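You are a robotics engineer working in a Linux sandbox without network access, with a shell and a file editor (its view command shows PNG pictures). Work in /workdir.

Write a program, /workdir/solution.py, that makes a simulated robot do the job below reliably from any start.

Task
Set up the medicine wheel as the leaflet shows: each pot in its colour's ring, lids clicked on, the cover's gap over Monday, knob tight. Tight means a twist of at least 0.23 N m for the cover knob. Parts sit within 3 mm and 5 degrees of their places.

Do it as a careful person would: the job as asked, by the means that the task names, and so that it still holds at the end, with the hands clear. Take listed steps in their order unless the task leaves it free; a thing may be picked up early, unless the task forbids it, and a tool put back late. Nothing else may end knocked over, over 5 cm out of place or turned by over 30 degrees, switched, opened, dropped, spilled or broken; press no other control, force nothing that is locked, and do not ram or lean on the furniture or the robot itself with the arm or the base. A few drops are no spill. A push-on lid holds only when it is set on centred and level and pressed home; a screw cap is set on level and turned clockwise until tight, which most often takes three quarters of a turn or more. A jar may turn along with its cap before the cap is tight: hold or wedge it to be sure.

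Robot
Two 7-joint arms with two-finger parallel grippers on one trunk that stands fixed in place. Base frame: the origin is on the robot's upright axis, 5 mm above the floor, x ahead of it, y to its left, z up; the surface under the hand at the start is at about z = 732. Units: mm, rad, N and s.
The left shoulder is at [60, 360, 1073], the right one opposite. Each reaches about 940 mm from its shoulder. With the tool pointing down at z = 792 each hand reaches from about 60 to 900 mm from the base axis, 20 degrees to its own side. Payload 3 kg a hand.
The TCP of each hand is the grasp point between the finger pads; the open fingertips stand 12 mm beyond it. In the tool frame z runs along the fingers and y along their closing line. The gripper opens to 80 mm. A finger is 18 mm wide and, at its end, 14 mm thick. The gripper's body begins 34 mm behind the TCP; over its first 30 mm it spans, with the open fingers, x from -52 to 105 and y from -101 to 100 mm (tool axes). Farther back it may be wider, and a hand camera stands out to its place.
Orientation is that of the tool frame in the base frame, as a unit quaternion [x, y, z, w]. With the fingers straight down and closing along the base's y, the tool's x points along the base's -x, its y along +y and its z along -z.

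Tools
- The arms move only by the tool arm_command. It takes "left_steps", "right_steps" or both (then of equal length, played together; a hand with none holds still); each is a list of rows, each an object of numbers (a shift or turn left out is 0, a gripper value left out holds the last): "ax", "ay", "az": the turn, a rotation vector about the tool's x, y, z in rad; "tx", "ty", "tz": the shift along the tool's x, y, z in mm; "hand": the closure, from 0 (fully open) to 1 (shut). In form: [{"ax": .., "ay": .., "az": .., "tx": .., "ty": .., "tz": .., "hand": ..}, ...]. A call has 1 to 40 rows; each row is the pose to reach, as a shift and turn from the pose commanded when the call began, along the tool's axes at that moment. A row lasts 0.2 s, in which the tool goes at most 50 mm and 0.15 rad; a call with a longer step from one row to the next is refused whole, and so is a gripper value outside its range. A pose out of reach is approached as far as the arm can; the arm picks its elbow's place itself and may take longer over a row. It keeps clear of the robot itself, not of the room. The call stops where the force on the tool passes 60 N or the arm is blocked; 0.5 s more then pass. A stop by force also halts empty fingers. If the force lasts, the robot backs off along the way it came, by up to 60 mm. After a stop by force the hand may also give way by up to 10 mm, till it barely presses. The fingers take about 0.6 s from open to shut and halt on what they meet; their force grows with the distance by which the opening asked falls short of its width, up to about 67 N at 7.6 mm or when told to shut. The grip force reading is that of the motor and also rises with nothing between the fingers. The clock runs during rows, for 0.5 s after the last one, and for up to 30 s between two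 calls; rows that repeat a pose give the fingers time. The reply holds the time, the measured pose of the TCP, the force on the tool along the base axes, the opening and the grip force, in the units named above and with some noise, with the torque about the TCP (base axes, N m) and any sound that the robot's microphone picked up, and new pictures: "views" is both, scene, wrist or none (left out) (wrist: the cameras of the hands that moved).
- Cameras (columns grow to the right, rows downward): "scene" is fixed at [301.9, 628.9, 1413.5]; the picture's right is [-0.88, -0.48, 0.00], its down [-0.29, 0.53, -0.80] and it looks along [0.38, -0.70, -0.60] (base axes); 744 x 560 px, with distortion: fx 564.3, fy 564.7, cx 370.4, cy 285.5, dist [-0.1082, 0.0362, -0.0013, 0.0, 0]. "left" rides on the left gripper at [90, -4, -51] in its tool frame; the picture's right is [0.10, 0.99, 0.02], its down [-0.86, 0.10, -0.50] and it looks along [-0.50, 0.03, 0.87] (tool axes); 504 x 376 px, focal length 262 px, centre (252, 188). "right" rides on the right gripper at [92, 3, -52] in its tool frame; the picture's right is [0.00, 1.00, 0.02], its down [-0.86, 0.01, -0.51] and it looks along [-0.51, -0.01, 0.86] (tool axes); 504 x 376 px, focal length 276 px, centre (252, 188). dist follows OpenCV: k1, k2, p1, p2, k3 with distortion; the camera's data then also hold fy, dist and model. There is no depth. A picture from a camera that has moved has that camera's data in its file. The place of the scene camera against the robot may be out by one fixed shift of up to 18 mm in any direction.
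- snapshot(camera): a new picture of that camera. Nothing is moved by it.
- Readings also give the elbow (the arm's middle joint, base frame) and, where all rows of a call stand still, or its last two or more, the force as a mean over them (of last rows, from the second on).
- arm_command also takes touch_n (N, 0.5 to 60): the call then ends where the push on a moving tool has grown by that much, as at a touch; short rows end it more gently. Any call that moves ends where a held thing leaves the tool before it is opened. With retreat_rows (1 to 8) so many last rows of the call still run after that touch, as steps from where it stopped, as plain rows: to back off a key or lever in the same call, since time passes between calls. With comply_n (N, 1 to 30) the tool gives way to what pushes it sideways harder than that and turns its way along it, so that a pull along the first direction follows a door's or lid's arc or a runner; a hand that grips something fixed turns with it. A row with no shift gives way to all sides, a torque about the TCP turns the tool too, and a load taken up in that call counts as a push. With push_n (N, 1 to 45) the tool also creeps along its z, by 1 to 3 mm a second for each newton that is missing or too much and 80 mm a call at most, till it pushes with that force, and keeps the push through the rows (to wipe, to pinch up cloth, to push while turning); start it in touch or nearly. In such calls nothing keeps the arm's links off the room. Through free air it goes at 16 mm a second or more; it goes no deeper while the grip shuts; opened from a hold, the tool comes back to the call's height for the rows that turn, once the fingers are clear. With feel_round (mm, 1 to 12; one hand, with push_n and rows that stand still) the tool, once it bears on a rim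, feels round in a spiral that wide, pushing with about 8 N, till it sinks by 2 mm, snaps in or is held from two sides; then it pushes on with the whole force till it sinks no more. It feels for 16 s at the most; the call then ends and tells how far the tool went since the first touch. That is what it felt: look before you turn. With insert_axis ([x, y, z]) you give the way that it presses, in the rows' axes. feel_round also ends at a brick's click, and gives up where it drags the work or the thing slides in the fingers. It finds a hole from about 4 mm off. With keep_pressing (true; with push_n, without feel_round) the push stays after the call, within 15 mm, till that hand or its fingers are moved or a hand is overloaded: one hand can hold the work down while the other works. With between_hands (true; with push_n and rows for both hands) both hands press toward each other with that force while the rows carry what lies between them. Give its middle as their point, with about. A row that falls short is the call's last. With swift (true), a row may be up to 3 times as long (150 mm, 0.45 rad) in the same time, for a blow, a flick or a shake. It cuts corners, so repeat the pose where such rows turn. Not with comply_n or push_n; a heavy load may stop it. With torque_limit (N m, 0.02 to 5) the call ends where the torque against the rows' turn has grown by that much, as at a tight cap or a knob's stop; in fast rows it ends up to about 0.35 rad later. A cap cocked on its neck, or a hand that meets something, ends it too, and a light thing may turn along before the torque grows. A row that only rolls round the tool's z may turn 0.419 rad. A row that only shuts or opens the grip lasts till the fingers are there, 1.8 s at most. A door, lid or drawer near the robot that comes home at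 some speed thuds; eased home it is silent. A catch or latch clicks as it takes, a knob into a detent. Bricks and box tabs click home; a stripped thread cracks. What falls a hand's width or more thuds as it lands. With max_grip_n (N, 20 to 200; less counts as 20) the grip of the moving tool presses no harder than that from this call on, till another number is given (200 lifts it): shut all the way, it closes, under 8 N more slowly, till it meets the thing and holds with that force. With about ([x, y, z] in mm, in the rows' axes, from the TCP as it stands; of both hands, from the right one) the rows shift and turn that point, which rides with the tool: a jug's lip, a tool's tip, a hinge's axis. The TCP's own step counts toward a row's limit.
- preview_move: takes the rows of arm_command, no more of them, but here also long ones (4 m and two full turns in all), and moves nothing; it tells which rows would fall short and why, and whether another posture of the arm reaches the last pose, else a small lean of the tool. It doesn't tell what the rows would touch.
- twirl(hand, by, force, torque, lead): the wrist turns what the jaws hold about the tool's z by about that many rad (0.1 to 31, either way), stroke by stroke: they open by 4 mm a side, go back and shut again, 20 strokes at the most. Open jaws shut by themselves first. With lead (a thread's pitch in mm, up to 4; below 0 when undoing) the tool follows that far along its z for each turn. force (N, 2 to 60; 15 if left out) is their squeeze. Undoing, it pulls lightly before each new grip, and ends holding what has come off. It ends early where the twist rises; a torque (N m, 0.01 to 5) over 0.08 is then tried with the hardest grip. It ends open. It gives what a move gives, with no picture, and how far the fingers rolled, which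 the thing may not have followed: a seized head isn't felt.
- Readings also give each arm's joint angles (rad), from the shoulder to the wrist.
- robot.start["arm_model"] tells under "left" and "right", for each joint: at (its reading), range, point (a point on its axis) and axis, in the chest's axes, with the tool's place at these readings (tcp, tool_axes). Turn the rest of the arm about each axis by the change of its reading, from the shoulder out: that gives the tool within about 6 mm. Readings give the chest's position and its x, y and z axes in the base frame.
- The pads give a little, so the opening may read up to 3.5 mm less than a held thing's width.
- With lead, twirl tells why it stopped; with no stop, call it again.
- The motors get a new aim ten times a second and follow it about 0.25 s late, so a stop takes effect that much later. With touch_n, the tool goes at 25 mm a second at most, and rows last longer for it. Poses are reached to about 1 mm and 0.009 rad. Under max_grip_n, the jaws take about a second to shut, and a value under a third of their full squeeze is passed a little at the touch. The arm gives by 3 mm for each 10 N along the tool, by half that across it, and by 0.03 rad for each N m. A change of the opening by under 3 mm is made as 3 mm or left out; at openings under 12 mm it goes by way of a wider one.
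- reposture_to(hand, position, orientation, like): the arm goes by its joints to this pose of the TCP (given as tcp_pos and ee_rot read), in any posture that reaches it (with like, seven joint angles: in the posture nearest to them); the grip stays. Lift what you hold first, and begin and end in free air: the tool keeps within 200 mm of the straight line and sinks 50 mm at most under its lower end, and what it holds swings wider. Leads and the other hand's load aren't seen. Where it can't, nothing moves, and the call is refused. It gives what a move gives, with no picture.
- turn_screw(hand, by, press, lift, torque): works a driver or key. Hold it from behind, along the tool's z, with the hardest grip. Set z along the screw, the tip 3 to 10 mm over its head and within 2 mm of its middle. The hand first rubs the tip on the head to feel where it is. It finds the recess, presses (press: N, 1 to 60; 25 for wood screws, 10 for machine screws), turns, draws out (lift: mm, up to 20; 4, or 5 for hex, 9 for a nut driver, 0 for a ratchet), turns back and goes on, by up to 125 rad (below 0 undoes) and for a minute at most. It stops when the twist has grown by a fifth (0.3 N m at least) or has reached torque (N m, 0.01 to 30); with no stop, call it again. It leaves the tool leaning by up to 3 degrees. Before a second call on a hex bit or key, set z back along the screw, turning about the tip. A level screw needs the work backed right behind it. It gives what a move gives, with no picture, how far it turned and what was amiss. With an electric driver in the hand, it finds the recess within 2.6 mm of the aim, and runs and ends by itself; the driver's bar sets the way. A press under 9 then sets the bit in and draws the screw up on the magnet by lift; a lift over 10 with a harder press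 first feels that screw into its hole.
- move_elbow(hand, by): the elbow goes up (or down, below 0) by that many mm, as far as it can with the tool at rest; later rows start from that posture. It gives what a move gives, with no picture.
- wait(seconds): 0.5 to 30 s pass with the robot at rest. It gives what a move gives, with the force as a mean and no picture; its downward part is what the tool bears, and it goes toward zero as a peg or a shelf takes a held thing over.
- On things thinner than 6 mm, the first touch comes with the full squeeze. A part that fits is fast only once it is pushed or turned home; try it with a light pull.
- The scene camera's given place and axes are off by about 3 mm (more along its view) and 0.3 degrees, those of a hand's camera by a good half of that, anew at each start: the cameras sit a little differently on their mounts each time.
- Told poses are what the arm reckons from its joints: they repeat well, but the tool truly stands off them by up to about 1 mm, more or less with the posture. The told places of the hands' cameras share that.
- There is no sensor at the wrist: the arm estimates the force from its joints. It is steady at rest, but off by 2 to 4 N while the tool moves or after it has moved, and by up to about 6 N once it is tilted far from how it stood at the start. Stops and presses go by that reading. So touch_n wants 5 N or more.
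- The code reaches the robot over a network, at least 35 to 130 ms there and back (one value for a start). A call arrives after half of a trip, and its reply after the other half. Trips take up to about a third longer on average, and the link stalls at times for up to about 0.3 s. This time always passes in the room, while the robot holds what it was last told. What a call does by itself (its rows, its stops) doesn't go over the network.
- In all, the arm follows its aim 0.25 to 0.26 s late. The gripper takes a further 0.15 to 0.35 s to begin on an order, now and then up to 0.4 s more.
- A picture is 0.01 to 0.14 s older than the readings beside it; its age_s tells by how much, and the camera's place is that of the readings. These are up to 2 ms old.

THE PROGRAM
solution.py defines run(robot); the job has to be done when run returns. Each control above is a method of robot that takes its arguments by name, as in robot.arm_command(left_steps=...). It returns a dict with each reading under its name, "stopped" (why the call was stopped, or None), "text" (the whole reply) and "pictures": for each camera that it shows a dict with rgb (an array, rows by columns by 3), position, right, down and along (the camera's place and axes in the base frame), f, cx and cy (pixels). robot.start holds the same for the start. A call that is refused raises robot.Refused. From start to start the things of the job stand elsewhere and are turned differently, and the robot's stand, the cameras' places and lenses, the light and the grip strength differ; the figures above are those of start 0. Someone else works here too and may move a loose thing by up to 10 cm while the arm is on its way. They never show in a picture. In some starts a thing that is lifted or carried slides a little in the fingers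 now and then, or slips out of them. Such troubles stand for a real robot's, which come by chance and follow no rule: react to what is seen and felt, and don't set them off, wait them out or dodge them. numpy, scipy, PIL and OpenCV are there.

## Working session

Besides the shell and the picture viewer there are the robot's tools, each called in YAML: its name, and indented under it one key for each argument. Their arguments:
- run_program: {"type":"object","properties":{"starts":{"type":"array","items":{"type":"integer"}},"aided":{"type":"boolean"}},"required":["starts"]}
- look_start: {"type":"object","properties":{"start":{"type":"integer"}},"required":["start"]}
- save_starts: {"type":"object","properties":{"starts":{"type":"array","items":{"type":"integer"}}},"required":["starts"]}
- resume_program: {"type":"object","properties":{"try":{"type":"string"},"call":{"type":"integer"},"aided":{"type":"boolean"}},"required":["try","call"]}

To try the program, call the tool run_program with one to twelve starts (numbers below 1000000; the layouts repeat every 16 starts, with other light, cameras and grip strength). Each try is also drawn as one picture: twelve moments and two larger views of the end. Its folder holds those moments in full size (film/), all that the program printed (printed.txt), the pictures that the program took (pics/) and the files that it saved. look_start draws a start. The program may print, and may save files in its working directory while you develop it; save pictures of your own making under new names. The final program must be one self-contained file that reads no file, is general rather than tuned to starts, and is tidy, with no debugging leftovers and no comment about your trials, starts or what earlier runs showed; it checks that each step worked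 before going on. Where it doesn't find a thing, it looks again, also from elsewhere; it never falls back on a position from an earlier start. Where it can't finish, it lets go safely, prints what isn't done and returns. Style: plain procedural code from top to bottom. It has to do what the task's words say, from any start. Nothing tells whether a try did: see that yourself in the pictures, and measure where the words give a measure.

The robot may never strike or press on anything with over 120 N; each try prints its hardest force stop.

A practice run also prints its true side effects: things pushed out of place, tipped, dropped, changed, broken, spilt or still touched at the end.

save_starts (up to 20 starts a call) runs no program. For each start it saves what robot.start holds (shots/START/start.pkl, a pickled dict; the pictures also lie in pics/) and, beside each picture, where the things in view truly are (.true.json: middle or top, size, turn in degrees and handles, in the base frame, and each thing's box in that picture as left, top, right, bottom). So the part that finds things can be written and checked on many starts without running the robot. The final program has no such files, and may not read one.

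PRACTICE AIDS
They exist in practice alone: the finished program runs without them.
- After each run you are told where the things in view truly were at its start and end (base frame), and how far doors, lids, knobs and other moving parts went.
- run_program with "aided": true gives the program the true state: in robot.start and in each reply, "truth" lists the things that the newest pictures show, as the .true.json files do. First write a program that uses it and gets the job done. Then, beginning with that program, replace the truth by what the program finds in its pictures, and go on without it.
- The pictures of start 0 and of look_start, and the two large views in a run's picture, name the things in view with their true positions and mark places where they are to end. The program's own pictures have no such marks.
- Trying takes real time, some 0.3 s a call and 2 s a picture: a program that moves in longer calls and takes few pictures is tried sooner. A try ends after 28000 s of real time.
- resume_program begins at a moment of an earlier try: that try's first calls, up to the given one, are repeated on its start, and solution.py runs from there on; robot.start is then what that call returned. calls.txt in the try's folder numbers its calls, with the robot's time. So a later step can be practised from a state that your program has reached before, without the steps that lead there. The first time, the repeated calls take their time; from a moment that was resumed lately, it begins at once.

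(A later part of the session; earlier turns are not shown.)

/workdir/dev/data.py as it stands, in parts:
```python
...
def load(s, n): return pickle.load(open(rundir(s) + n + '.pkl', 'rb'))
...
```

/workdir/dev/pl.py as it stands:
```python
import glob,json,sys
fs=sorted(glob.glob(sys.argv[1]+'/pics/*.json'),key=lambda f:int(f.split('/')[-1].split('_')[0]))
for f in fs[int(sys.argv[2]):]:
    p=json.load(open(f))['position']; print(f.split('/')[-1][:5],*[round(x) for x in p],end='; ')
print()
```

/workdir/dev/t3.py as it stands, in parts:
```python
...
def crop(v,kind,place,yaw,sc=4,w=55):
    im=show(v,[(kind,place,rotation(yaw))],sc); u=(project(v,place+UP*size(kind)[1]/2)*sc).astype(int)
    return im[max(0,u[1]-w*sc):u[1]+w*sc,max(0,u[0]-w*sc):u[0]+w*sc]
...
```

```bash
cd /workdir/runs; python3 ../dev/pl.py 026_start243 61 | cut -c1-3000; awk '{printf "%s:%s%s ", $1,$2, ($4=="snapshot"?"S":($4=="reposture_to"?"R":""))}' 026_start243/calls.txt | tr ' ' '\n' | sed -n 255,320p | tr '\n' ' '; grep -h "heard" 01[78]_*/replies.txt | sed 's/.*\[.\(heard[^]]*\)\].*/\1/' | cut -c1-80 | sort | uniq -c | sort -rn | head
```

```text
130_l 460 304 935; 132_l 460 305 875; 139_l 454 68 947; 141_l 454 69 875; 148_l 455 68 954; 150_l 542 152 935; 152_l 543 152 874; 159_l 501 38 949; 161_l 502 38 876; 168_l 501 38 954; 170_l 610 144 934; 172_l 610 143 875; 179_l 416 -31 949; 181_l 416 -32 874; 188_l 415 -30 954; 190_l 575 312 935; 192_l 575 311 874; 203_l 789 128 1084; 205_l 684 320 1084; 207_l 483 233 1083; 209_l 694 -24 1084; 212_l 729 204 947; 214_l 654 318 947; 216_l 533 253 947; 218_l 588 128 947; 221_l 496 22 1013; 222_l 496 22 1013; 224_l 544 236 935; 226_l 545 235 874; 232_l 510 -53 949; 235_l 510 -52 876; 241_l 509 -51 955; 243_l 726 57 935; 245_l 727 57 875; 252_l 503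 32 949; 254_l 504 31 876; 260_l 502 32 954; 266_r 732 -140 937; 268_r 732 -139 878; 274_r 573 -92 951; 277_r 574 -92 876; 283_r 575 -91 957; 285_r 708 -57 924; 287_r 708 -58 865; 294_r 454 -98 940; 296_r 454 -99 866; 302_r 453 -99 944; 304_r 685 -190 937; 306_r 687 -190 854; 314_r 471 -21 935; 316_r 472 -21 886; 322_r 472 -20 956; 329_r 458 -183 937; 331_r 458 -182 854; 338_r 478 -26 935; 340_r 480 -26 885; 347_r 479 -25 956; 353_r 584 -208 936; 355_r 585 -207 853; 363_r 428 -6 935; 365_r 428 -5 885; 371_r 428 -6 956; 377_r 578 -345 938; 380_r 580 -345 854; 387_r 496 -83 935; 389_r 496 -84 884; 398_r 497 -83 957; 401_r 520 -453 937; 403_r 520 -453 853; 410_r 511 -82 935; 412_r 511 -82 885; 421_r 511 -82 958; 427_l 718 122 922; 429_l 721 123 840; 436_l 649 66 923; 438_l 648 66 872; 445_l 647 66 942; 450_r 767 -290 924; 452_r 768 -292 842; 459_r 674 9 925; 462_r 675 9 874; 468_r 674 9 944; 478_l 657 231 934; 480_l 657 230 881; 487_l 475 17 959; 489_l 475 16 954; 495_l 474 15 955; 500_r 739 -423 937; 502_r 738 -423 859; 509_r 470 -2 939; 516_r 470 -3 957; 518_r 415 49 986; 519_r 415 49 986; 521_r 507 -365 936; 523_r 506 -364 848; 530_r 470 -43 933; 533_r 470 -44 929; 545_r 471 -43 957; 550_l 687 351 935; 552_l 688 350 859; 560_l 496 -83 934; 562_l 497 -83 928; 574_l 608 -84 955; 577_l 494 -84 969; 641_l 498 22 1014; 643_l 440 106 984; 644_l 440 106 984; 
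255:367.1 256:368.3 257:370.0 258:372.8 259:372.9S 260:374.5 261:374.6S 262:375.4 263:377.9 264:379.1 265:380.7 266:382.1 267:382.1S 268:387.5 269:387.6S 270:388.8 271:388.9S 272:389.7 273:392.6 274:393.4 275:394.8 276:396.3 277:399.1 278:399.2S 279:400.6 280:400.7S 281:401.6 282:403.9 283:405.1 284:406.4 285:407.8 286:407.9S 287:409.7 288:411.5 289:412.3 290:413.3 291:419.9 292:420.0S 293:421.3 294:421.4S 295:422.1 296:425.1 297:425.9 298:427.5 299:429.1 300:431.0 301:431.1S 302:432.5 303:432.6S 304:433.4 305:435.7 306:437.2 307:438.6 308:439.8 309:439.9S 310:441.8 311:443.5 312:444.3 313:445.3 314:449.6 315:449.7S 316:450.9 317:450.9S 318:451.7 319:454.7 320:455.5      92 heard: snap'
     10 heard: snap', "stopped in row 9 (right hand): the force on the tool changed by a
      6 heard: snap', "stopped in row 9 (left hand): the force on the tool changed by as
      4 heard: snap', "stopped in row 7 (left hand): the force on the tool changed by as
      3 heard: snap', "stopped in row 7 (right hand): the force on the tool changed by a
      3 heard: snap', "stopped in row 6 (right hand): the force on the tool changed by a
      3 heard: snap', "stopped in row 6 (left hand): the force on the tool changed by as
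      2 heard: thud', 'stopped in row 5 (right hand): the held thing left the tool; the 
      1 heard: thud', 'stopped in row 8 (right hand): the held thing left the tool; the 
      1 heard: thud', 'stopped in row 6 (right hand): the held thing left the tool; the 
```

```bash
cd /workdir/runs; cat > ../dev/crop.py <<'E'
import glob,json,sys,numpy as np
from PIL import Image,ImageDraw
d=sys.argv[1]; P=np.array(list(map(float,sys.argv[2:5]))); a,b=int(sys.argv[5]),int(sys.argv[6])
fs=sorted(glob.glob(d+'/pics/*.json'),key=lambda f:int(f.split('/')[-1].split('_')[0]))
out=[]
for f in fs:
    n=int(f.split('/')[-1].split('_')[0])
    if not a<=n<=b: continue
    j=json.load(open(f)); l=np.array([j['right'],j['down'],j['along']])@(P-j['position']); u=l[:2]/l[2]*j['f']+[252,188]; r=32*j['f']/l[2]
    if 0<u[0]<504 and 0<u[1]<376:
        im=Image.open(f[:-4]+'png').convert('RGB').crop(tuple(int(x) for x in (u[0]-r,u[1]-r,u[0]+r,u[1]+r))).resize((200,200),Image.BICUBIC); ImageDraw.Draw(im).text((2,2),str(n),fill='yellow'); out.append(im)
W=Image.new('RGB',(1400,200*((len(out)+6)//7)))
for k,i in enumerate(out): W.paste(i,(k%7*200,k//7*200))
W.save('/workdir/dev/m.png')
E
python3 ../dev/crop.py 026_start243 542 -81 806 316 500
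```

```text
(no output)
```

View /workdir/dev/m.png

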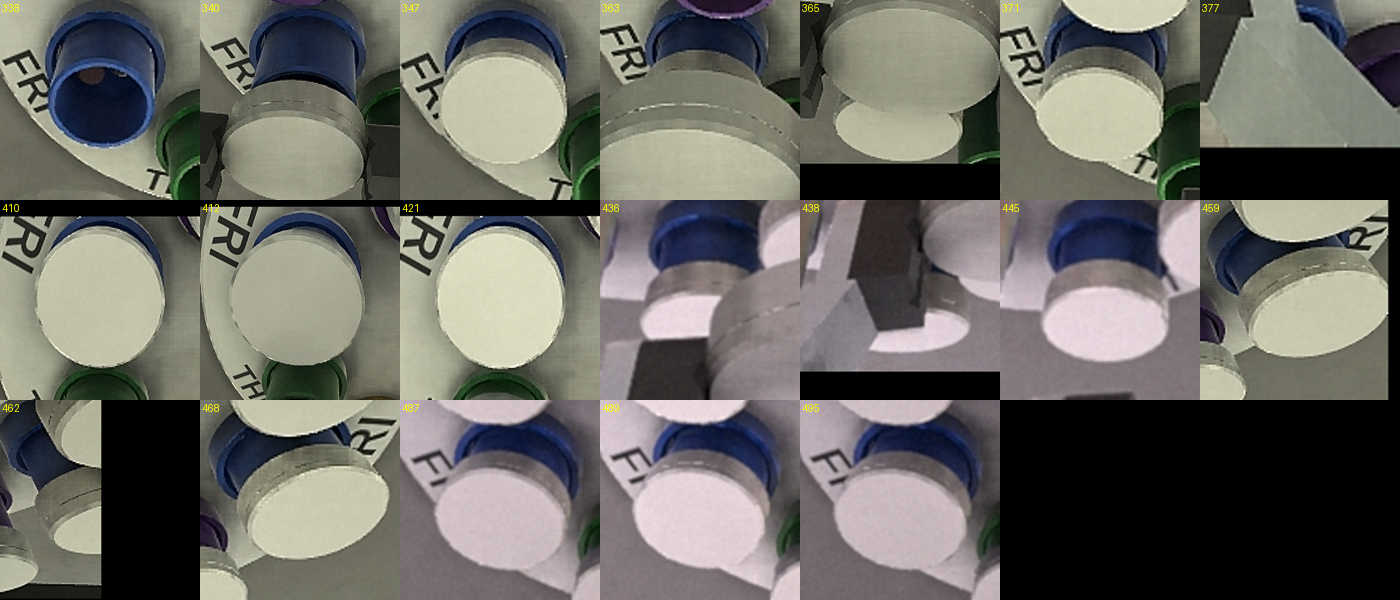

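```bash
cd /workdir; ls dev dev/src; wc -l solution.py
```

```text
dev:
a1.py
a10.py
a11.py
a2.py
a3.py
a4.py
a5.py
a6.py
a7.py
a8.py
a9.py
build.sh
c1.py
c2.py
c3.py
crop.py
data.py
e1.py
e2.py
e3.py
e4.py
e5.py
e6.py
e_tmp.py
ed.py
ed5.py
ed6.py
ends.png
f0.py
f1.py
f2.py
f3.py
f4.py
g1.py
g2.py
g3.py
g4.py
k1.py
k2.py
k3.py
lib.py
lib0.py
lint.py
m.png
m1.py
m2.png
mo.py
mont.py
new_search.py
p1.py
pl.py
q1.py
src
src_011
src_013
src_018
src_019
src_021
src_024
src_025
t1.py
t2.py
t3.py
t4.py
t5.py
t6.py
t7.py
t8.py
t9.py
vis0.py
vs.py
x1.py
x2.py
x3.py
x4.py
x5.py
z1.py

dev/src:
a_head.py
b_vision.py
c_plan.py
d_motion.py
e_job.py
z_debug.py
1548 solution.py
```

```bash
cd /workdir; grep -n "^def " solution.py
```

```text
61:def heading(angle):
67:def bearing(vector):
71:def wrapped(angle):
75:def apart(a, b):
80:def unit(vectors):
84:def rotation(yaw, pitch=0.0):
88:def size(kind):
93:def on_table(point):
97:def ring_offsets():
103:def make_view(picture, hand, tcp, tool, gap):
124:def camera(view, mount=None):
131:def project(view, points, mount=None):
137:def on_level(view, pixel, z):
144:def sample(image, pixels):
149:def mask_out(view, points):
153:def hsv(rgb):
158:def blobs(view, kind):
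179:def tint(kind):
185:def edge(points, directions, colour):
189:def arc(radius, z, colour, first=0.0, last=360.0, count=32, at=0.0):
194:def line(start, end, colour, count):
198:def silhouette(eye, radius, bottom, top, colour, at=0.0):
210:def wheel_outline(eye):
243:def outline(kind, eye):
261:def drawn(view, kind, place, turn, mount=None, width=None):
271:def edge_offsets(view, pixels, normals, colours, reach):
284:def fit(views, draw, start, spread, reaches):
303:def support(view, kind, place, turn, least=0.6):
311:def fit_part(views, kind, place, yaw, reaches, rise=0.01):
320:def ring_pattern(view, z):
338:def find_wheel(views):
365:def search_wheel(view):
382:def track_wheel(view):
395:def gap_bearing(view, place):
405:def hue_at(view, kind, place):
413:def sight(views, kind):
446:def find_parts(views):
463:def track_part(view, part):
478:def own_colour(view, kind):
488:def likeness(view, colour, kind, centres, axes, blur):
504:def search_part(views, kind, near, reach, taken):
534:def top_way(views, kind, centre, axis):
550:def solid_points(view, *beside):
580:def map_obstacles(points):
598:def tool_axes(pose):
602:def at_height(pose, z):
606:def shoulder(hand):
610:def tip_drop(tilt):
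615:def body_drop(tilt):
621:def handle(kind):
626:def grip_width(kind):
630:def seat_place(day, height):
636:def whereabouts(part):
640:def columns():
649:def wrist_places(hand, poses):
657:def forearm(hand, poses):
670:def clearance(hand, poses, opening, things, load=()):
699:def stances(hand, tips, tilt, opening, yaws=np.arange(0, 360, 4.0)):
715:def best_stance(hand, tips, opening, tilts=TILTS):
722:def ways_to_hold(kind, foot, spare, turn=0.0):
729:def best_transfer(part, takes, puts, keep_turn):
742:def plan_righting(part):
767:def free_spot(radius, near):
776:def plan_next(parts):
805:def reading(hand, name):
809:def measured(hand):
813:def command(**arguments):
820:def follow_reading(hand, share):
831:def in_steps(start, waypoints, step, turn):
840:def rows(hand, poses):
847:def straighten(hand):
856:def move_hands(routes, step=42.0, turn=7.5, contact=False, **options):
879:def move(hand, *waypoints, **options):
883:def lower(hand, z, step=2.0, force=7):
889:def grip(hand, opening, force=30):
895:def look(hand):
900:def load_extent(hand):
906:def cruising_height(hand):
911:def within_reach(hand, poses):
918:def unwind(hand):
934:def travel(hand, goal):
947:def park(hand):
953:def engage(hand):
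963:def start_up(robot):
975:def look_from_above(x, y, tilt):
981:def survey():
1008:def feel_height(hand, point):
1021:def look_at(hand, point, twist, height, back=-15):
1034:def calibrate(hand, views, with_width):
1055:def measure_up(hand, with_size):
1077:def locate_wheel(hand):
1089:def label(part):
1093:def holding(hand):
1098:def look_round(point, height):
1106:def find_again(part):
1125:def held_pose(view, part):
1131:def past_load(view):
1141:def slide(view, part):
1152:def take(hand, part, pose):
1190:def still_held(hand):
1203:def release(hand, width):
1211:def let_go(hand, spare=0):
1223:def over(foot, part, yaw):
1228:def set_down(hand, near):
1249:def stand_up(part):
1266:def line_up(hand, part, day, yaw):
1294:def insert(hand, part, day):
1312:def sits_right(hand, part, day):
1323:def press_lid(hand, day):
1346:def free_sweep(hand, kind, height, tilt=0):
1357:def turning_hand(kind, height):
1367:def cover_error(hand, cover):
1375:def straddle(hand, kind, height, yaw):
1386:def align_cover(cover):
1405:def bear_down(hand, depth):
1412:def screw(hand, yaw, depth):
1422:def snug(hand, sweep, zero):
1438:def tighten(cover):
1470:def put_on(hand, part, day, yaw):
1502:def fit_parts(kinds):
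1522:def withdraw():
1534:def run(robot):
```

```bash
cd /workdir; sed -n 800,975p solution.py
```

```text
    return plan


# ---------------------------------------------------------------- moving the arms

def reading(hand, name):
    return np.array(world['reply'][f'{hand}_{name}'], float)


def measured(hand):
    return reading(hand, 'tcp_pos'), Rotation.from_quat(reading(hand, 'ee_rot')).as_matrix()


def command(**arguments):
    """Send rows to the arms. Returns why they ended early, or None."""
    reply = world['reply'] = world['robot'].arm_command(**arguments)
    world['clicked'] |= bool(re.search('heard:.*(snap|click)', reply['text']))
    return reply['stopped'] or ('out of reach' if 'out of reach' in reply['text'] else None)


def follow_reading(hand, share):
    """Rows count from the pose that the arm is told to hold: correct the record of it by a share of the reading."""
    arm, (tcp, tool) = world[hand], measured(hand)
    origin, axes = arm['pose'][:3], tool_axes(arm['pose'])
    twist = Rotation.from_rotvec(share * Rotation.from_matrix(axes.T @ tool).as_rotvec())
    arm['aim'] = origin + share * (tcp - origin), axes @ twist.as_matrix()
    if share == 1:
        yaw = arm['pose'][3] + wrapped(bearing(tool[:, 1]) - 90 - arm['pose'][3])
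        arm['pose'] = np.array([*tcp, yaw, bearing([-tool[2, 2], tool[:, 2] @ heading(yaw)])])


def in_steps(start, waypoints, step, turn):
    poses = [start]
    for goal in waypoints:
        way = goal - poses[-1]
        count = int(max(np.linalg.norm(way[:3]) / step, np.linalg.norm(way[3:]) / turn)) + 1
        poses += list(np.linspace(poses[-1], goal, count + 1)[1:])
    return poses


def rows(hand, poses):
    origin, axes = world[hand]['aim']
    numbers = [[*(pose[:3] - origin) @ axes, *Rotation.from_matrix(axes.T @ tool_axes(pose)).as_rotvec(),
                1 - world[hand]['opening'] / 80] for pose in poses]
    return [dict(zip(('tx', 'ty', 'tz', 'ax', 'ay', 'az', 'hand'), map(float, row))) for row in numbers]


def straighten(hand):
    """Take out the sideways lean that a stop may have left the hand with."""
    row = rows(hand, [world[hand]['pose']])[0]
    if count := int(np.linalg.norm([row['ax'], row['ay'], row['az']]) / 0.03):
        steps = [{axis: row[axis] * (k + 1) / count for axis in ('ax', 'ay', 'az')} for k in range(count)]
        command(**{f'{hand}_steps': steps})
        follow_reading(hand, 1)


def move_hands(routes, step=42.0, turn=7.5, contact=False, **options):
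    """Lead each hand through its waypoints. Returns why the move was stopped, or None."""
    paths = {hand: in_steps(world[hand]['pose'], route, step, turn) for hand, route in routes.items()}
    length = max(map(len, paths.values()))
    for first in range(0, length - 1, 40):
        legs = {hand: (path + path[-1:] * (length - len(path)))[first:first + 41] for hand, path in paths.items()}
        stopped = command(**{f'{hand}_steps': rows(hand, leg[1:]) for hand, leg in legs.items()}, **options)
        for hand, leg in legs.items():
            tcp, tool = measured(hand)
            passed = np.array(in_steps(leg[0], leg[1:], 0.2, 0.1) if stopped else leg[-1:])
            miss = np.linalg.norm(passed[:, :3] - tcp, axis=1) + abs(wrapped(bearing(tool[:, 1]) - 90 - passed[:, 3]))
            world[hand]['pose'] = passed[miss.argmin()]
            if contact:
                follow_reading(hand, 'now the measured' in (stopped or '') or stopped == 'out of reach')
            else:
                follow_reading(hand, 1 if stopped or miss.min() > 8 else 0.4)
        if stopped:
            for hand in legs:
                straighten(hand)
            return stopped
    return None


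def move(hand, *waypoints, **options):
    return move_hands({hand: waypoints}, **options)


def lower(hand, z, step=2.0, force=7):
    """Go straight down to z or till the hand is borne. Returns the TCP's height."""
    move(hand, at_height(world[hand]['pose'], z), step=step, contact=True, touch_n=force)
    return reading(hand, 'tcp_pos')[2]


def grip(hand, opening, force=30):
    world[hand]['opening'] = float(np.clip(opening, 0, 80))
    command(**{f'{hand}_steps': [dict(hand=1 - world[hand]['opening'] / 80)]}, max_grip_n=force)
    return reading(hand, 'finger_gap')


def look(hand):
    picture = world['robot'].snapshot(camera=hand)['pictures'][hand]
    return make_view(picture, hand, *measured(hand), reading(hand, 'finger_gap'))


def load_extent(hand):
    """Radius of what the hand holds and how far it hangs under the TCP."""
    part = world[hand]['load']
    return (size(part['kind'])[0] + 3, np.linalg.norm(part['hold'][:3])) if part else (10, 15)


def cruising_height(hand):
    """The height at which the hand and its load pass over the wheel and all parts, wherever they stand."""
    return world['table'] + size('post')[1] + 14 + load_extent(hand)[1]


def within_reach(hand, poses):
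    """The poses, drawn toward the shoulder as far as the arm's length needs."""
    excess = np.linalg.norm(wrist_places(hand, poses) - shoulder(hand), axis=1, keepdims=True) - REACH
    inward = -1.2 * np.maximum(excess, 0) * heading(bearing((poses[:, :3] - shoulder(hand)).T))
    return np.column_stack([poses[:, :3] + inward, poses[:, 3:]])


def unwind(hand):
    """Go high and take up a plain posture, with the elbow up and ahead of the shoulder, if there is a way to it."""
    arm, plain = world[hand], np.array([680, 330 * SIDE[hand], world['high'], 0, 0])
    starts = np.array([at_height(arm['pose'], world['high']), plain, plain - [200, 0, 0, 0, 0]])
    for start in within_reach(hand, starts):
        move(hand, start)
        try:
            world['reply'] = world['robot'].reposture_to(hand=hand, position=plain[:3].tolist(),
                                                         orientation=[0, 1, 0, 0], like=[0, 0.3, 0, 1.6, 0, 1.2, 0])
        except world['robot'].Refused:
            continue
        arm['pose'] = plain
        follow_reading(hand, 1)
        return


def travel(hand, goal):
    """Go up, across at the lowest level that is clear, and down to the goal. Returns whether the hand got there."""
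    if apart(goal, world[hand]['pose']) > 50 and abs(reading(hand, 'joint angles')[[0, 2]]).max() > 1.75:
        unwind(hand)
    start, things = world[hand]['pose'], columns()
    for level in np.arange(cruising_height(hand), world['high'] + 30, 30):
        ends = at_height(start, max(level, start[2])), at_height(goal, max(level, goal[2]))
        path = within_reach(hand, np.array(in_steps(ends[0], ends[1:], 32, 7)))
        if all(clearance(hand, pose[None], world[hand]['opening'], things, load_extent(hand))[0] > 4 for pose in path):
            break
    return not move(hand, *path, goal)


def park(hand):
    rest = np.array([330, 480 * SIDE[hand], world['high'], 0, 0])
    if np.linalg.norm(world[hand]['pose'] - rest) > 10:
        travel(hand, rest)


def engage(hand):
    """Leave the table to this hand."""
    park('left' if hand == 'right' else 'right')
    if hand != world['busy']:
        unwind(hand)
    world.update(busy=hand, table=world[hand].get('table', world['table']))


# ---------------------------------------------------------------- getting to know the table

def start_up(robot):
    world.clear()
    world.update(robot=robot, reply=robot.start, clicked=False, busy=None, parts=[], scale=np.ones(2),
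                 mount={hand: np.zeros(6) for hand in SIDE})
    for hand in SIDE:
        world[hand] = dict(pose=np.zeros(5), opening=80.0, load=None)
        follow_reading(hand, 1)
    level = np.mean([world[hand]['pose'][2] for hand in SIDE])
    world.update(high=level + 100, table=level - 330)
    move_hands({hand: [at_height(world[hand]['pose'], world['high'])] for hand in SIDE})


def look_from_above(x, y, tilt):
```

```bash
cd /workdir; sed -n 1085,1548p solution.py
```

```text
# ---------------------------------------------------------------- taking and putting

def label(part):
    return part['kind'] + ' pot' * (part['kind'] in DAYS)


def holding(hand):
    part = world[hand]['load']
    return part is not None and abs(reading(hand, 'finger_gap') + 1 - part['width']) < 4


def look_round(point, height):
    """Views of a point from four sides, by the hand that is better placed for it."""
    hand = min(SIDE, key=lambda hand: abs(apart(point, shoulder(hand)) - 520) - 120 * (hand == world['busy']))
    engage(hand)
    world[hand]['opening'] = 80.0
    return [look_at(hand, point, twist, height, 0.4 * height - 30) for twist in (-175, -90, -5, 80)]


def find_again(part):
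    """Look for a part, which may lie any way up, round where it was last known to be and then all over the table."""
    kind, (radius, height) = part['kind'], size(part['kind'])
    taken = [whereabouts(other) + size(other['kind'])[1] / 2 * UP for other in world['parts'] if other is not part]
    places = [on_table(place) for place in itertools.product((400, 730), (-520, -170, 170, 520))]
    for near in [part['place']] * 3 + sorted(places, key=lambda place: apart(place, part['place'])) * 2:
        centre, axis, score = search_part(look_round(on_table(near), 270), kind, near, 230, taken)
        if score > 0.68:
            views = look_round(centre, 95 + 1.3 * radius)
            rough, (centre, axis, score) = centre, search_part(views, kind, centre, 20, taken)
            if score > 0.77:
                axis = top_way(views, kind, centre, axis)
                part.update(place=centre - height / 2 * UP, axis=axis, yaw=gap_bearing(views[-2], centre),
                            fallen=axis[2] < 0.99 or centre[2] - height / 2 > world['table'] + 3.5)
                return
            taken += [rough, centre]
    raise RuntimeError(f'the {label(part)} is not to be found')


def held_pose(view, part):
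    """Foot and axes of a held part. Its hold is its foot in the tool's frame and the tilt that makes it upright."""
    hold = part['hold']
    return view['tcp'] + view['tool'] @ hold[:3], view['tool'] @ rotation(0, hold[3] - 180) @ rotation(part['spin'])


def past_load(view):
    """The view with what its hand holds masked out."""
    view = dict(view, free=view['free'].copy())
    if part := world[view['hand']]['load']:
        (foot, turn), (radius, height) = held_pose(view, part), size(part['kind'])
        rim = (radius + 2) * heading(np.arange(0, 360, 10.0))
        mask_out(view, foot + np.vstack([rim - UP, rim + height * UP]) @ turn.T)
    return view


def slide(view, part):
    """How far the held part has slid down in the fingers: where its outline has the most contrast."""
    foot, turn = held_pose(view, part)
    drops, contrast = np.arange(-1, 10, 0.25), []
    for drop in drops:
        pixels, normals, _ = drawn(view, handle(part['kind']), foot - drop * UP, turn)
        inner, outer = sample(view['rgb'], np.stack([pixels + 0.8 * normals, pixels - 0.8 * normals]))
        contrast.append(np.tanh(abs(inner - outer).sum(1) / 20).mean())
    return drops[np.argmax(contrast)] if max(contrast) > max(contrast[:8]) + 0.12 else 0.0


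def take(hand, part, pose):
    """Grip a loose part in this stance and lift it. Returns whether the hand holds it."""
    kind, arm, planned = part['kind'], world[hand], part['place']
    top = size(handle(kind))[1]
    engage(hand)
    arm['opening'] = grip_width(kind) + 8
    for z in (cruising_height(hand), world['table'] + top + tip_drop(pose[4]) + 14):
        if z == cruising_height(hand):
            travel(hand, at_height(pose, z))
        else:
            move(hand, at_height(pose, z + 30), at_height(pose, z))
        if not track_part(view := look(hand), part):
            find_again(part)
            return False
        if apart(part['place'], planned) > 5:
            return False
        pose = np.array([*part['place'][:2], *pose[2:]])
    if 'axis' not in part and top_way([view], kind, part['place'] + top / 2 * UP, UP)[2] < 0:
        find_again(part)
        return False
    move(hand, at_height(pose, z - 8))
    floor, tips = world['table'] + tip_drop(pose[4]), TIPS[kind] * world['scale'][1]
    z = lower(hand, floor - 9) if tips < 3 else lower(hand, floor + tips, 4.0)
    if z > floor + max(tips, 1) + 2.5:
        return False
    if tips < 3:
        floor = z
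        move(hand, at_height(pose, floor + tips), contact=True)
    grip(hand, 0)
    tcp, tool = measured(hand)
    hold = np.append((np.append(part['place'][:2], floor - tip_drop(pose[4])) - tcp) @ tool * [1, 0, 1], pose[4])
    part.update(hold=hold, width=grip_width(kind), spin=part['yaw'] - bearing(tool[:, 1]) + 90)
    arm['load'] = part
    if holding(hand):
        move(hand, at_height(pose, pose[2] + 10), at_height(pose, cruising_height(hand)), step=30)
    return still_held(hand)


def still_held(hand):
    """Whether the load is in the fingers. If it is not, open them and find where it lies."""
    arm = world[hand]
    if holding(hand):
        return True
    part = arm['load']
    print(f'The {label(part)} is not in the fingers; looking for it.')
    part['place'] = on_table(arm['pose'])
    release(hand, max(part['width'], reading(hand, 'finger_gap')))
    find_again(part)
    return False


def release(hand, width):
    """Open the fingers a little past this width and draw them up."""
    arm = world[hand]
    arm['load'] = None
    grip(hand, max(arm['opening'], width + 5))
    move(hand, at_height(arm['pose'], arm['pose'][2] + 12), at_height(arm['pose'], cruising_height(hand) + 20), step=25)


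def let_go(hand, spare=0):
    """Release the load, then close the lifted fingers a little: a part that clings to one of them is put back."""
    width, z = world[hand]['load']['width'], reading(hand, 'tcp_pos')[2]
    release(hand, width + spare)
    for _ in range(3):
        if grip(hand, width - 10) < width - 5:
            return
        print('A part clings to a finger; putting it back.')
        lower(hand, z, 3.0)
        release(hand, width + spare)


def over(foot, part, yaw):
    """The pose at this yaw that has the held part upright with its foot at this point."""
    return np.array([*(foot - rotation(yaw, 180 - part['hold'][3]) @ part['hold'][:3]), yaw, part['hold'][3]])


def set_down(hand, near):
    """Set the held part on a bare spot of the table, as nearly upright as the hand can turn it."""
    part = world[hand]['load']
    tilt = np.clip(part['hold'][3], *TILT_RANGE)
    lift = max(body_drop(tilt) + 12 - tip_drop(tilt), TIPS[part['kind']] / 2)
    options = []
    for place, room in ((near, 0), (near, 40), ([600, 250 * SIDE[hand], 0], 60), ([600, 0, 0], 80)):
        spot = free_spot(size(part['kind'])[0] + room, place)
        options.append((*best_stance(hand, spot + lift * UP, part['width'] + 8, [tilt]), room))
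    pose, cost, _ = min(options, key=lambda option: option[1] + option[2] / 20)
    if cost > 5 * RISKY:
        raise RuntimeError(f'there is no room to set the {label(part)} down')
    travel(hand, at_height(pose, world['table'] + load_extent(hand)[1] + 25))
    if still_held(hand):
        lower(hand, world['table'] + max(body_drop(tilt) + 2, tip_drop(tilt) - 4))
        part.update(place=on_table(pose), yaw=pose[3] + part['spin'])
        let_go(hand, 3)
        if part['fallen']:
            find_again(part)


def stand_up(part):
    """Take a part from where it fell and set it down again. One that lies upside down comes to lie on its side."""
    hand, pose, width, upright = plan_righting(part)
    engage(hand)
    world[hand]['opening'] = width + 8
    if travel(hand, at_height(pose, cruising_height(hand) + 10)):
        lower(hand, pose[2], 4.0)
        grip(hand, 0)
        overhang = 8 + np.hypot(*size(handle(part['kind'])) * [1, 0.5])
        part.update(hold=np.array([0, 0, overhang, upright]), width=width, spin=0)
        world[hand]['load'] = part
        if holding(hand):
            move(hand, at_height(pose, pose[2] + 15), at_height(pose, cruising_height(hand)), step=15)
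        if still_held(hand):
            set_down(hand, part['place'])


def line_up(hand, part, day, yaw):
    """Bring the held part just over its seat, by sight. Returns whether it is there."""
    kind = part['kind']
    for _ in range(5):
        aimed = seat_place(day, SEAT[kind][0] + 8)
        travel(hand, at_height(over(aimed, part, yaw), cruising_height(hand)))
        if not holding(hand):
            return False
        view = look(hand) if kind == 'cover' else locate_wheel(hand)
        part['hold'][:3] -= slide(view, part) * UP @ view['tool']
        # The cover hides too much of the wheel to track it; the rest only tells whether it seems to have moved.
        if kind == 'cover' and part['tries'] < 4:
            if support(past_load(view), 'wheel', world['wheel'], rotation(world['monday']), 0.03) < 0.3:
                return False
        if apart(aimed, seat_place(day, 0)) < 5 and apart(aimed, view['tcp']) < 30:
            pose = over(seat_place(day, SEAT[kind][0] + 8), part, yaw)
            move(hand, at_height(pose, pose[2] + 5), pose, step=20)
            if kind == 'cover' or track_wheel(past_load(look(hand))) and apart(aimed, seat_place(day, 0)) < 5:
                move(hand, over(seat_place(day, SEAT[kind][0] + 3), part, yaw))
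                return holding(hand)
        tips = seat_place(day, SEAT[kind][1] + TIPS[kind])
        pose, cost = best_stance(hand, tips, grip_width(kind) + 5, [part['hold'][3]])
        yaw = pose[3]
        if cost > RISKY:
            break
    return False


def insert(hand, part, day):
    """Lower the lined-up part into its seat, circling lightly where it bears on a rim. Returns whether it is in."""
    kind, pose = part['kind'], world[hand]['pose']
    home = over(seat_place(day, SEAT[kind][1]), part, pose[3])[2]
    if kind == 'sleeve':
        home = max(home, seat_place(None, SHAPE['post'][1])[2] - 31)
    depth = home if kind == 'sleeve' else home - 8
    z = lower(hand, depth, 3.0 if kind in ('sleeve', 'cover') else 2.0)
    for radius in (1.3, 2.2, 3.2):
        if z < home + 2.5 or not holding(hand):
            break
        circle = [[*(pose[:2] + radius * heading(angle)[:2]), z - 3, *pose[3:]] for angle in np.arange(0, 361, 45.0)]
        move(hand, at_height(pose, z - 3), *np.array(circle), at_height(pose, z - 3), contact=True)
        move(hand, at_height(pose, reading(hand, 'tcp_pos')[2]), contact=True)
        z = lower(hand, depth, 3.0)
    return home - 4 < z < home + 2.5 and holding(hand)


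def sits_right(hand, part, day):
    """Look whether the part that was let go sits in its place. Its yaw now counts from Monday."""
    kind, view = part['kind'], locate_wheel(hand)
    seat = seat_place(day, SEAT[kind][1])
    reaches = (14, 9, 6, 4, 2, 1.5) if kind == 'cover' else (6, 4, 2, 1.5)
    place, yaw = fit_part([view], kind, seat, world['monday'] + part['yaw'], reaches)
    part['yaw'] = wrapped(yaw - world['monday'])
    share = support(view, kind, place, rotation(yaw), 0.3)
    return share > 0.35 and apart(place, seat) < 3


def press_lid(hand, day):
    """Press a lid with the shut fingertips, harder and harder, till it clicks."""
    for _ in range(3):
        if world['clicked']:
            return True
        pose, _ = best_stance(hand, seat_place(day, SEAT['lid'][1] + SHAPE['lid'][1]), 0)
        lean = np.radians(pose[4])
        pose[:3] -= heading(pose[3]) * (12 * np.sin(lean) - 8 * np.sign(lean) * np.cos(lean))
        world[hand]['opening'] = 0.0
        travel(hand, at_height(pose, pose[2] + 10))
        z = touched = lower(hand, pose[2] - 10, 3.0)
        while not world['clicked'] and z > touched - 45:
            spare = 56 - np.linalg.norm(reading(hand, 'wrist_force'))
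            z -= np.clip(spare / 6, 1, 8)
            if spare <= 2 or move(hand, at_height(pose, z), step=4.1, contact=True):
                break
        move(hand, at_height(pose, touched + 4), step=8, contact=True)
        move(hand, at_height(pose, cruising_height(hand) + 20))
        if not world['clicked']:
            locate_wheel(hand)
    return world['clicked']


def free_sweep(hand, kind, height, tilt=0):
    """The widest range of yaws, least and greatest, through which the hand can turn a part on the post."""
    poses, costs = stances(hand, seat_place(None, height), tilt, grip_width(kind) + 10)
    order = np.argsort(poses[:, 3])
    runs, count = ndimage.label(costs[order] < 5)
    if not count:
        return None
    yaws = poses[order, 3][runs == 1 + np.bincount(runs)[1:].argmax()]
    return yaws[0], yaws[-1]


def turning_hand(kind, height):
    """Engage the hand that can best turn a part on the post. Returns it and its range of yaws."""
    sweeps = {hand: free_sweep(hand, kind, height) or (0, 0) for hand in SIDE}
    hand = max(SIDE, key=lambda hand: np.ptp(sweeps[hand]) * (1.3 if hand == world['busy'] else 1))
    if np.ptp(sweeps[hand]) < 30:
        raise RuntimeError(f'no hand has room to turn the {kind}')
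    engage(hand)
    return hand, *sweeps[hand]


def cover_error(hand, cover):
    """Look down through the cover's gap. Returns how far the cover has to turn to lie over Monday."""
    twist = SIDE[hand] * (world[hand]['pose'][3] - bearing(world['wheel'] - shoulder(hand)))
    look_at(hand, seat_place(DAYS[0], 0), np.clip(twist, -170, 70), 170, 35)
    sits_right(hand, cover, None)
    return -cover['yaw']


def straddle(hand, kind, height, yaw):
    """Bring the open fingers down beside a part whose foot is at this height on the post. Returns the pose."""
    world[hand]['opening'] = grip_width(kind) + 10
    travel(hand, np.array([*world['wheel'][:2], cruising_height(hand) + 35, yaw, 0]))
    locate_wheel(hand)
    pose = np.array([*(seat_place(None, height + TIPS[kind]) + tip_drop(0) * UP), yaw, 0])
    travel(hand, at_height(pose, pose[2] + 25))
    lower(hand, pose[2], 4.0)
    return pose


def align_cover(cover):
    """Turn the cover till its gap lies over Monday. Each grip is where the last was, or the hub would twist in it."""
    hand = world['busy']
    yaw = world[hand]['pose'][3]
    for attempt in range(8):
        if abs(error := cover_error(hand, cover)) < 1.2 + 0.3 * attempt:
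            return
        hand, least, most = turning_hand('cover', SEAT['cover'][1] + TIPS['cover'])
        error = np.clip(error, least - most, most - least)
        yaw = np.clip(yaw, least - min(error, 0), most - max(error, 0))
        pose = straddle(hand, 'cover', SEAT['cover'][1], yaw)
        grip(hand, 0)
        move(hand, pose + [0, 0, 0, error, 0], turn=5, contact=True, torque_limit=0.5)
        yaw = world[hand]['pose'][3]
        cover['yaw'] += yaw - pose[3]
        release(hand, grip_width('cover'))
    raise RuntimeError("the cover's gap would not stay over Monday")


def bear_down(hand, depth):
    """Aim this far under where the hand is; the arm's give makes about 2 N of each mm. Returns that pose."""
    pose = at_height(world[hand]['pose'], reading(hand, 'tcp_pos')[2] - depth)
    move(hand, pose, contact=True)
    return pose


def screw(hand, yaw, depth):
    """Press on the gripped knob and turn it clockwise to this yaw. Returns whether it resisted."""
    pose = bear_down(hand, depth)
    turn = max(pose[3] - yaw, 1)
    stopped = move(hand, pose - [0, 0, PITCH * turn / 360, turn, 0], contact=True, torque_limit=RESISTING)
    twist = reading(hand, 'ft_torque')[2]
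    bear_down(hand, 0)
    return bool(stopped) or twist > RESISTING


def snug(hand, sweep, zero):
    """Hold the wheel down by the gripped knob and turn that on in small steps. Returns whether it got tight.

    The twist counts from zero, its reading with open fingers. One reading is rough, so the latest are summed.
    """
    pose, twists, tight = bear_down(hand, 13), [], False
    for turn in np.arange(3, min(sweep, 60) + 1, 3):
        move(hand, pose - [0, 0, 0, turn, 0], contact=True)
        twists.insert(0, reading(hand, 'ft_torque')[2] - zero)
        if tight := np.cumsum(np.array(twists) - TIGHT).max() > 1.3:
            print(f'The knob took a twist of about {np.mean(twists[:4]):.2f} N m.')
            break
    bear_down(hand, 0)
    return tight


def tighten(cover):
    """Screw the knob down stroke by stroke till it is tight on the washer, and see that the cover kept its place."""
    bottom = SEAT['washer'][1] + SHAPE['washer'][1]
    hand, least, most = turning_hand('knob', bottom + TIPS['knob'])
    height, strokes, idle = SEAT['knob'][1] - 1, 8 + int(12 * 360 / (most - least)), []
    while height > bottom + 1.5:
        pose, resisted, tight = straddle(hand, 'knob', height, most), False, False
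        lowest = pose[2] - (height - bottom) * world['scale'][1]
        while not tight:
            if (strokes := strokes - 1) < 0:
                raise RuntimeError('the knob does not get tight')
            move(hand, np.array([*pose[:3], world[hand]['pose'][3], 0]), pose, turn=20)
            idle.append(reading(hand, 'ft_torque')[2])
            if grip(hand, 0, 60) < grip_width('knob') - 6:
                raise RuntimeError('the knob is not on the post')
            if resisted:
                resisted, tight = False, snug(hand, most - least, np.mean(idle))
            else:
                resisted = screw(hand, least, 10)
            grip(hand, grip_width('knob') + 10)
            pose = at_height(pose, max(pose[2] - PITCH * (most - world[hand]['pose'][3]) / 360, lowest))
        release(hand, grip_width('knob'))
        top = feel_height(hand, seat_place(None, bottom + SHAPE['knob'][1]))
        if top is None:
            raise RuntimeError('the knob is not on the post')
        height = (top - world['table']) / world['scale'][1] - SHAPE['knob'][1]
    gap = gap_bearing(look_at(hand, world['wheel'], 0, 200), seat_place(None, SEAT['cover'][1]))
    world['monday'] = gap - cover['yaw']
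    if abs(cover_error(hand, cover)) > 5:
        raise RuntimeError("the cover's gap has turned off Monday")


def put_on(hand, part, day, yaw):
    """Put the held part in its seat and let go. Returns whether it sits there."""
    kind = part['kind']
    if kind == 'cover' and abs(error := wrapped(world['monday'] - part['spin'] - yaw)) < 4:
        yaw += error
    if kind == 'knob':
        stroke_end, yaw = free_sweep(hand, kind, SEAT[kind][1], part['hold'][3]) or (yaw, yaw)
    world['clicked'] = False
    if not (line_up(hand, part, day, yaw) and insert(hand, part, day)):
        if still_held(hand):
            print(f'The {label(part)} did not go into its seat; setting it down to take it anew.')
            set_down(hand, part['place'])
        look_at(world['busy'], world['wheel'], 0, 200)
        locate_wheel(world['busy'])
        return False
    part.update(seated=True, day=day, yaw=wrapped(world[hand]['pose'][3] + part['spin'] - world['monday']))
    if kind == 'knob':
        screw(hand, stroke_end, 7)
    let_go(hand)
    if not sits_right(hand, part, day):
        print(f'The {label(part)} is not seen in its seat; looking for it.')
        part.update(place=(seat := whereabouts(part)), seated=False)
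        find_again(part)
        part.update(seated=np.linalg.norm(part['place'] - seat) < 3.5 and part['axis'][2] > 0.99)
        part['yaw'] = wrapped(part['yaw'] - world['monday'] * part['seated'])
        engage(hand)
    if part['seated'] and kind == 'lid' and not press_lid(hand, day):
        part.update(place=whereabouts(part), seated=False)
        find_again(part)
    return part['seated']


def fit_parts(kinds):
    """Put all parts of these kinds on the wheel. Returns the last of them."""
    while loose := [part for part in world['parts'] if part['kind'] in kinds and not part['seated']]:
        fallen = [part for part in loose if part['fallen']]
        plan = dict(part=fallen[0]) if fallen else plan_next(loose)
        part = plan['part']
        part['tries'] = part.get('tries', 0) + 1
        if part['tries'] > 25:
            raise RuntimeError(f'the {label(part)} could not be fitted')
        if fallen:
            stand_up(part)
        elif take(plan['hand'], part, plan['take']):
            if 'spot' in plan:
                part['relayed'] = True
                set_down(plan['hand'], plan['spot'])
            else:
                put_on(plan['hand'], part, plan['day'], plan['put'][3])
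    return part


def withdraw():
    """Set down whatever is still held and take the hands clear of the work."""
    for hand in sorted(SIDE, key=lambda hand: hand != world['busy']):
        try:
            if part := world[hand]['load']:
                part['fallen'], part['hold'][3] = False, np.clip(part['hold'][3], -32, 16)
                set_down(hand, part['place'])
            park(hand)
        except (RuntimeError, world['robot'].Refused) as trouble:
            print(f'The {hand} hand could not be taken clear: {trouble}.')


def run(robot):
    start_up(robot)
    steps = ['pots', 'lids', 'sleeve', 'cover', 'washer', 'knob']
    try:
        survey()
        while steps:
            part = fit_parts(dict(pots=DAYS, lids=['lid']).get(steps[0], steps[:1]))
            if steps[0] == 'cover':
                align_cover(cover := part)
            if steps[0] == 'knob':
                tighten(cover)
            steps.pop(0)
    except (RuntimeError, robot.Refused) as trouble:
        print(f'Stopped: {trouble}. Not done: {", ".join(steps)}.')
    withdraw()
```

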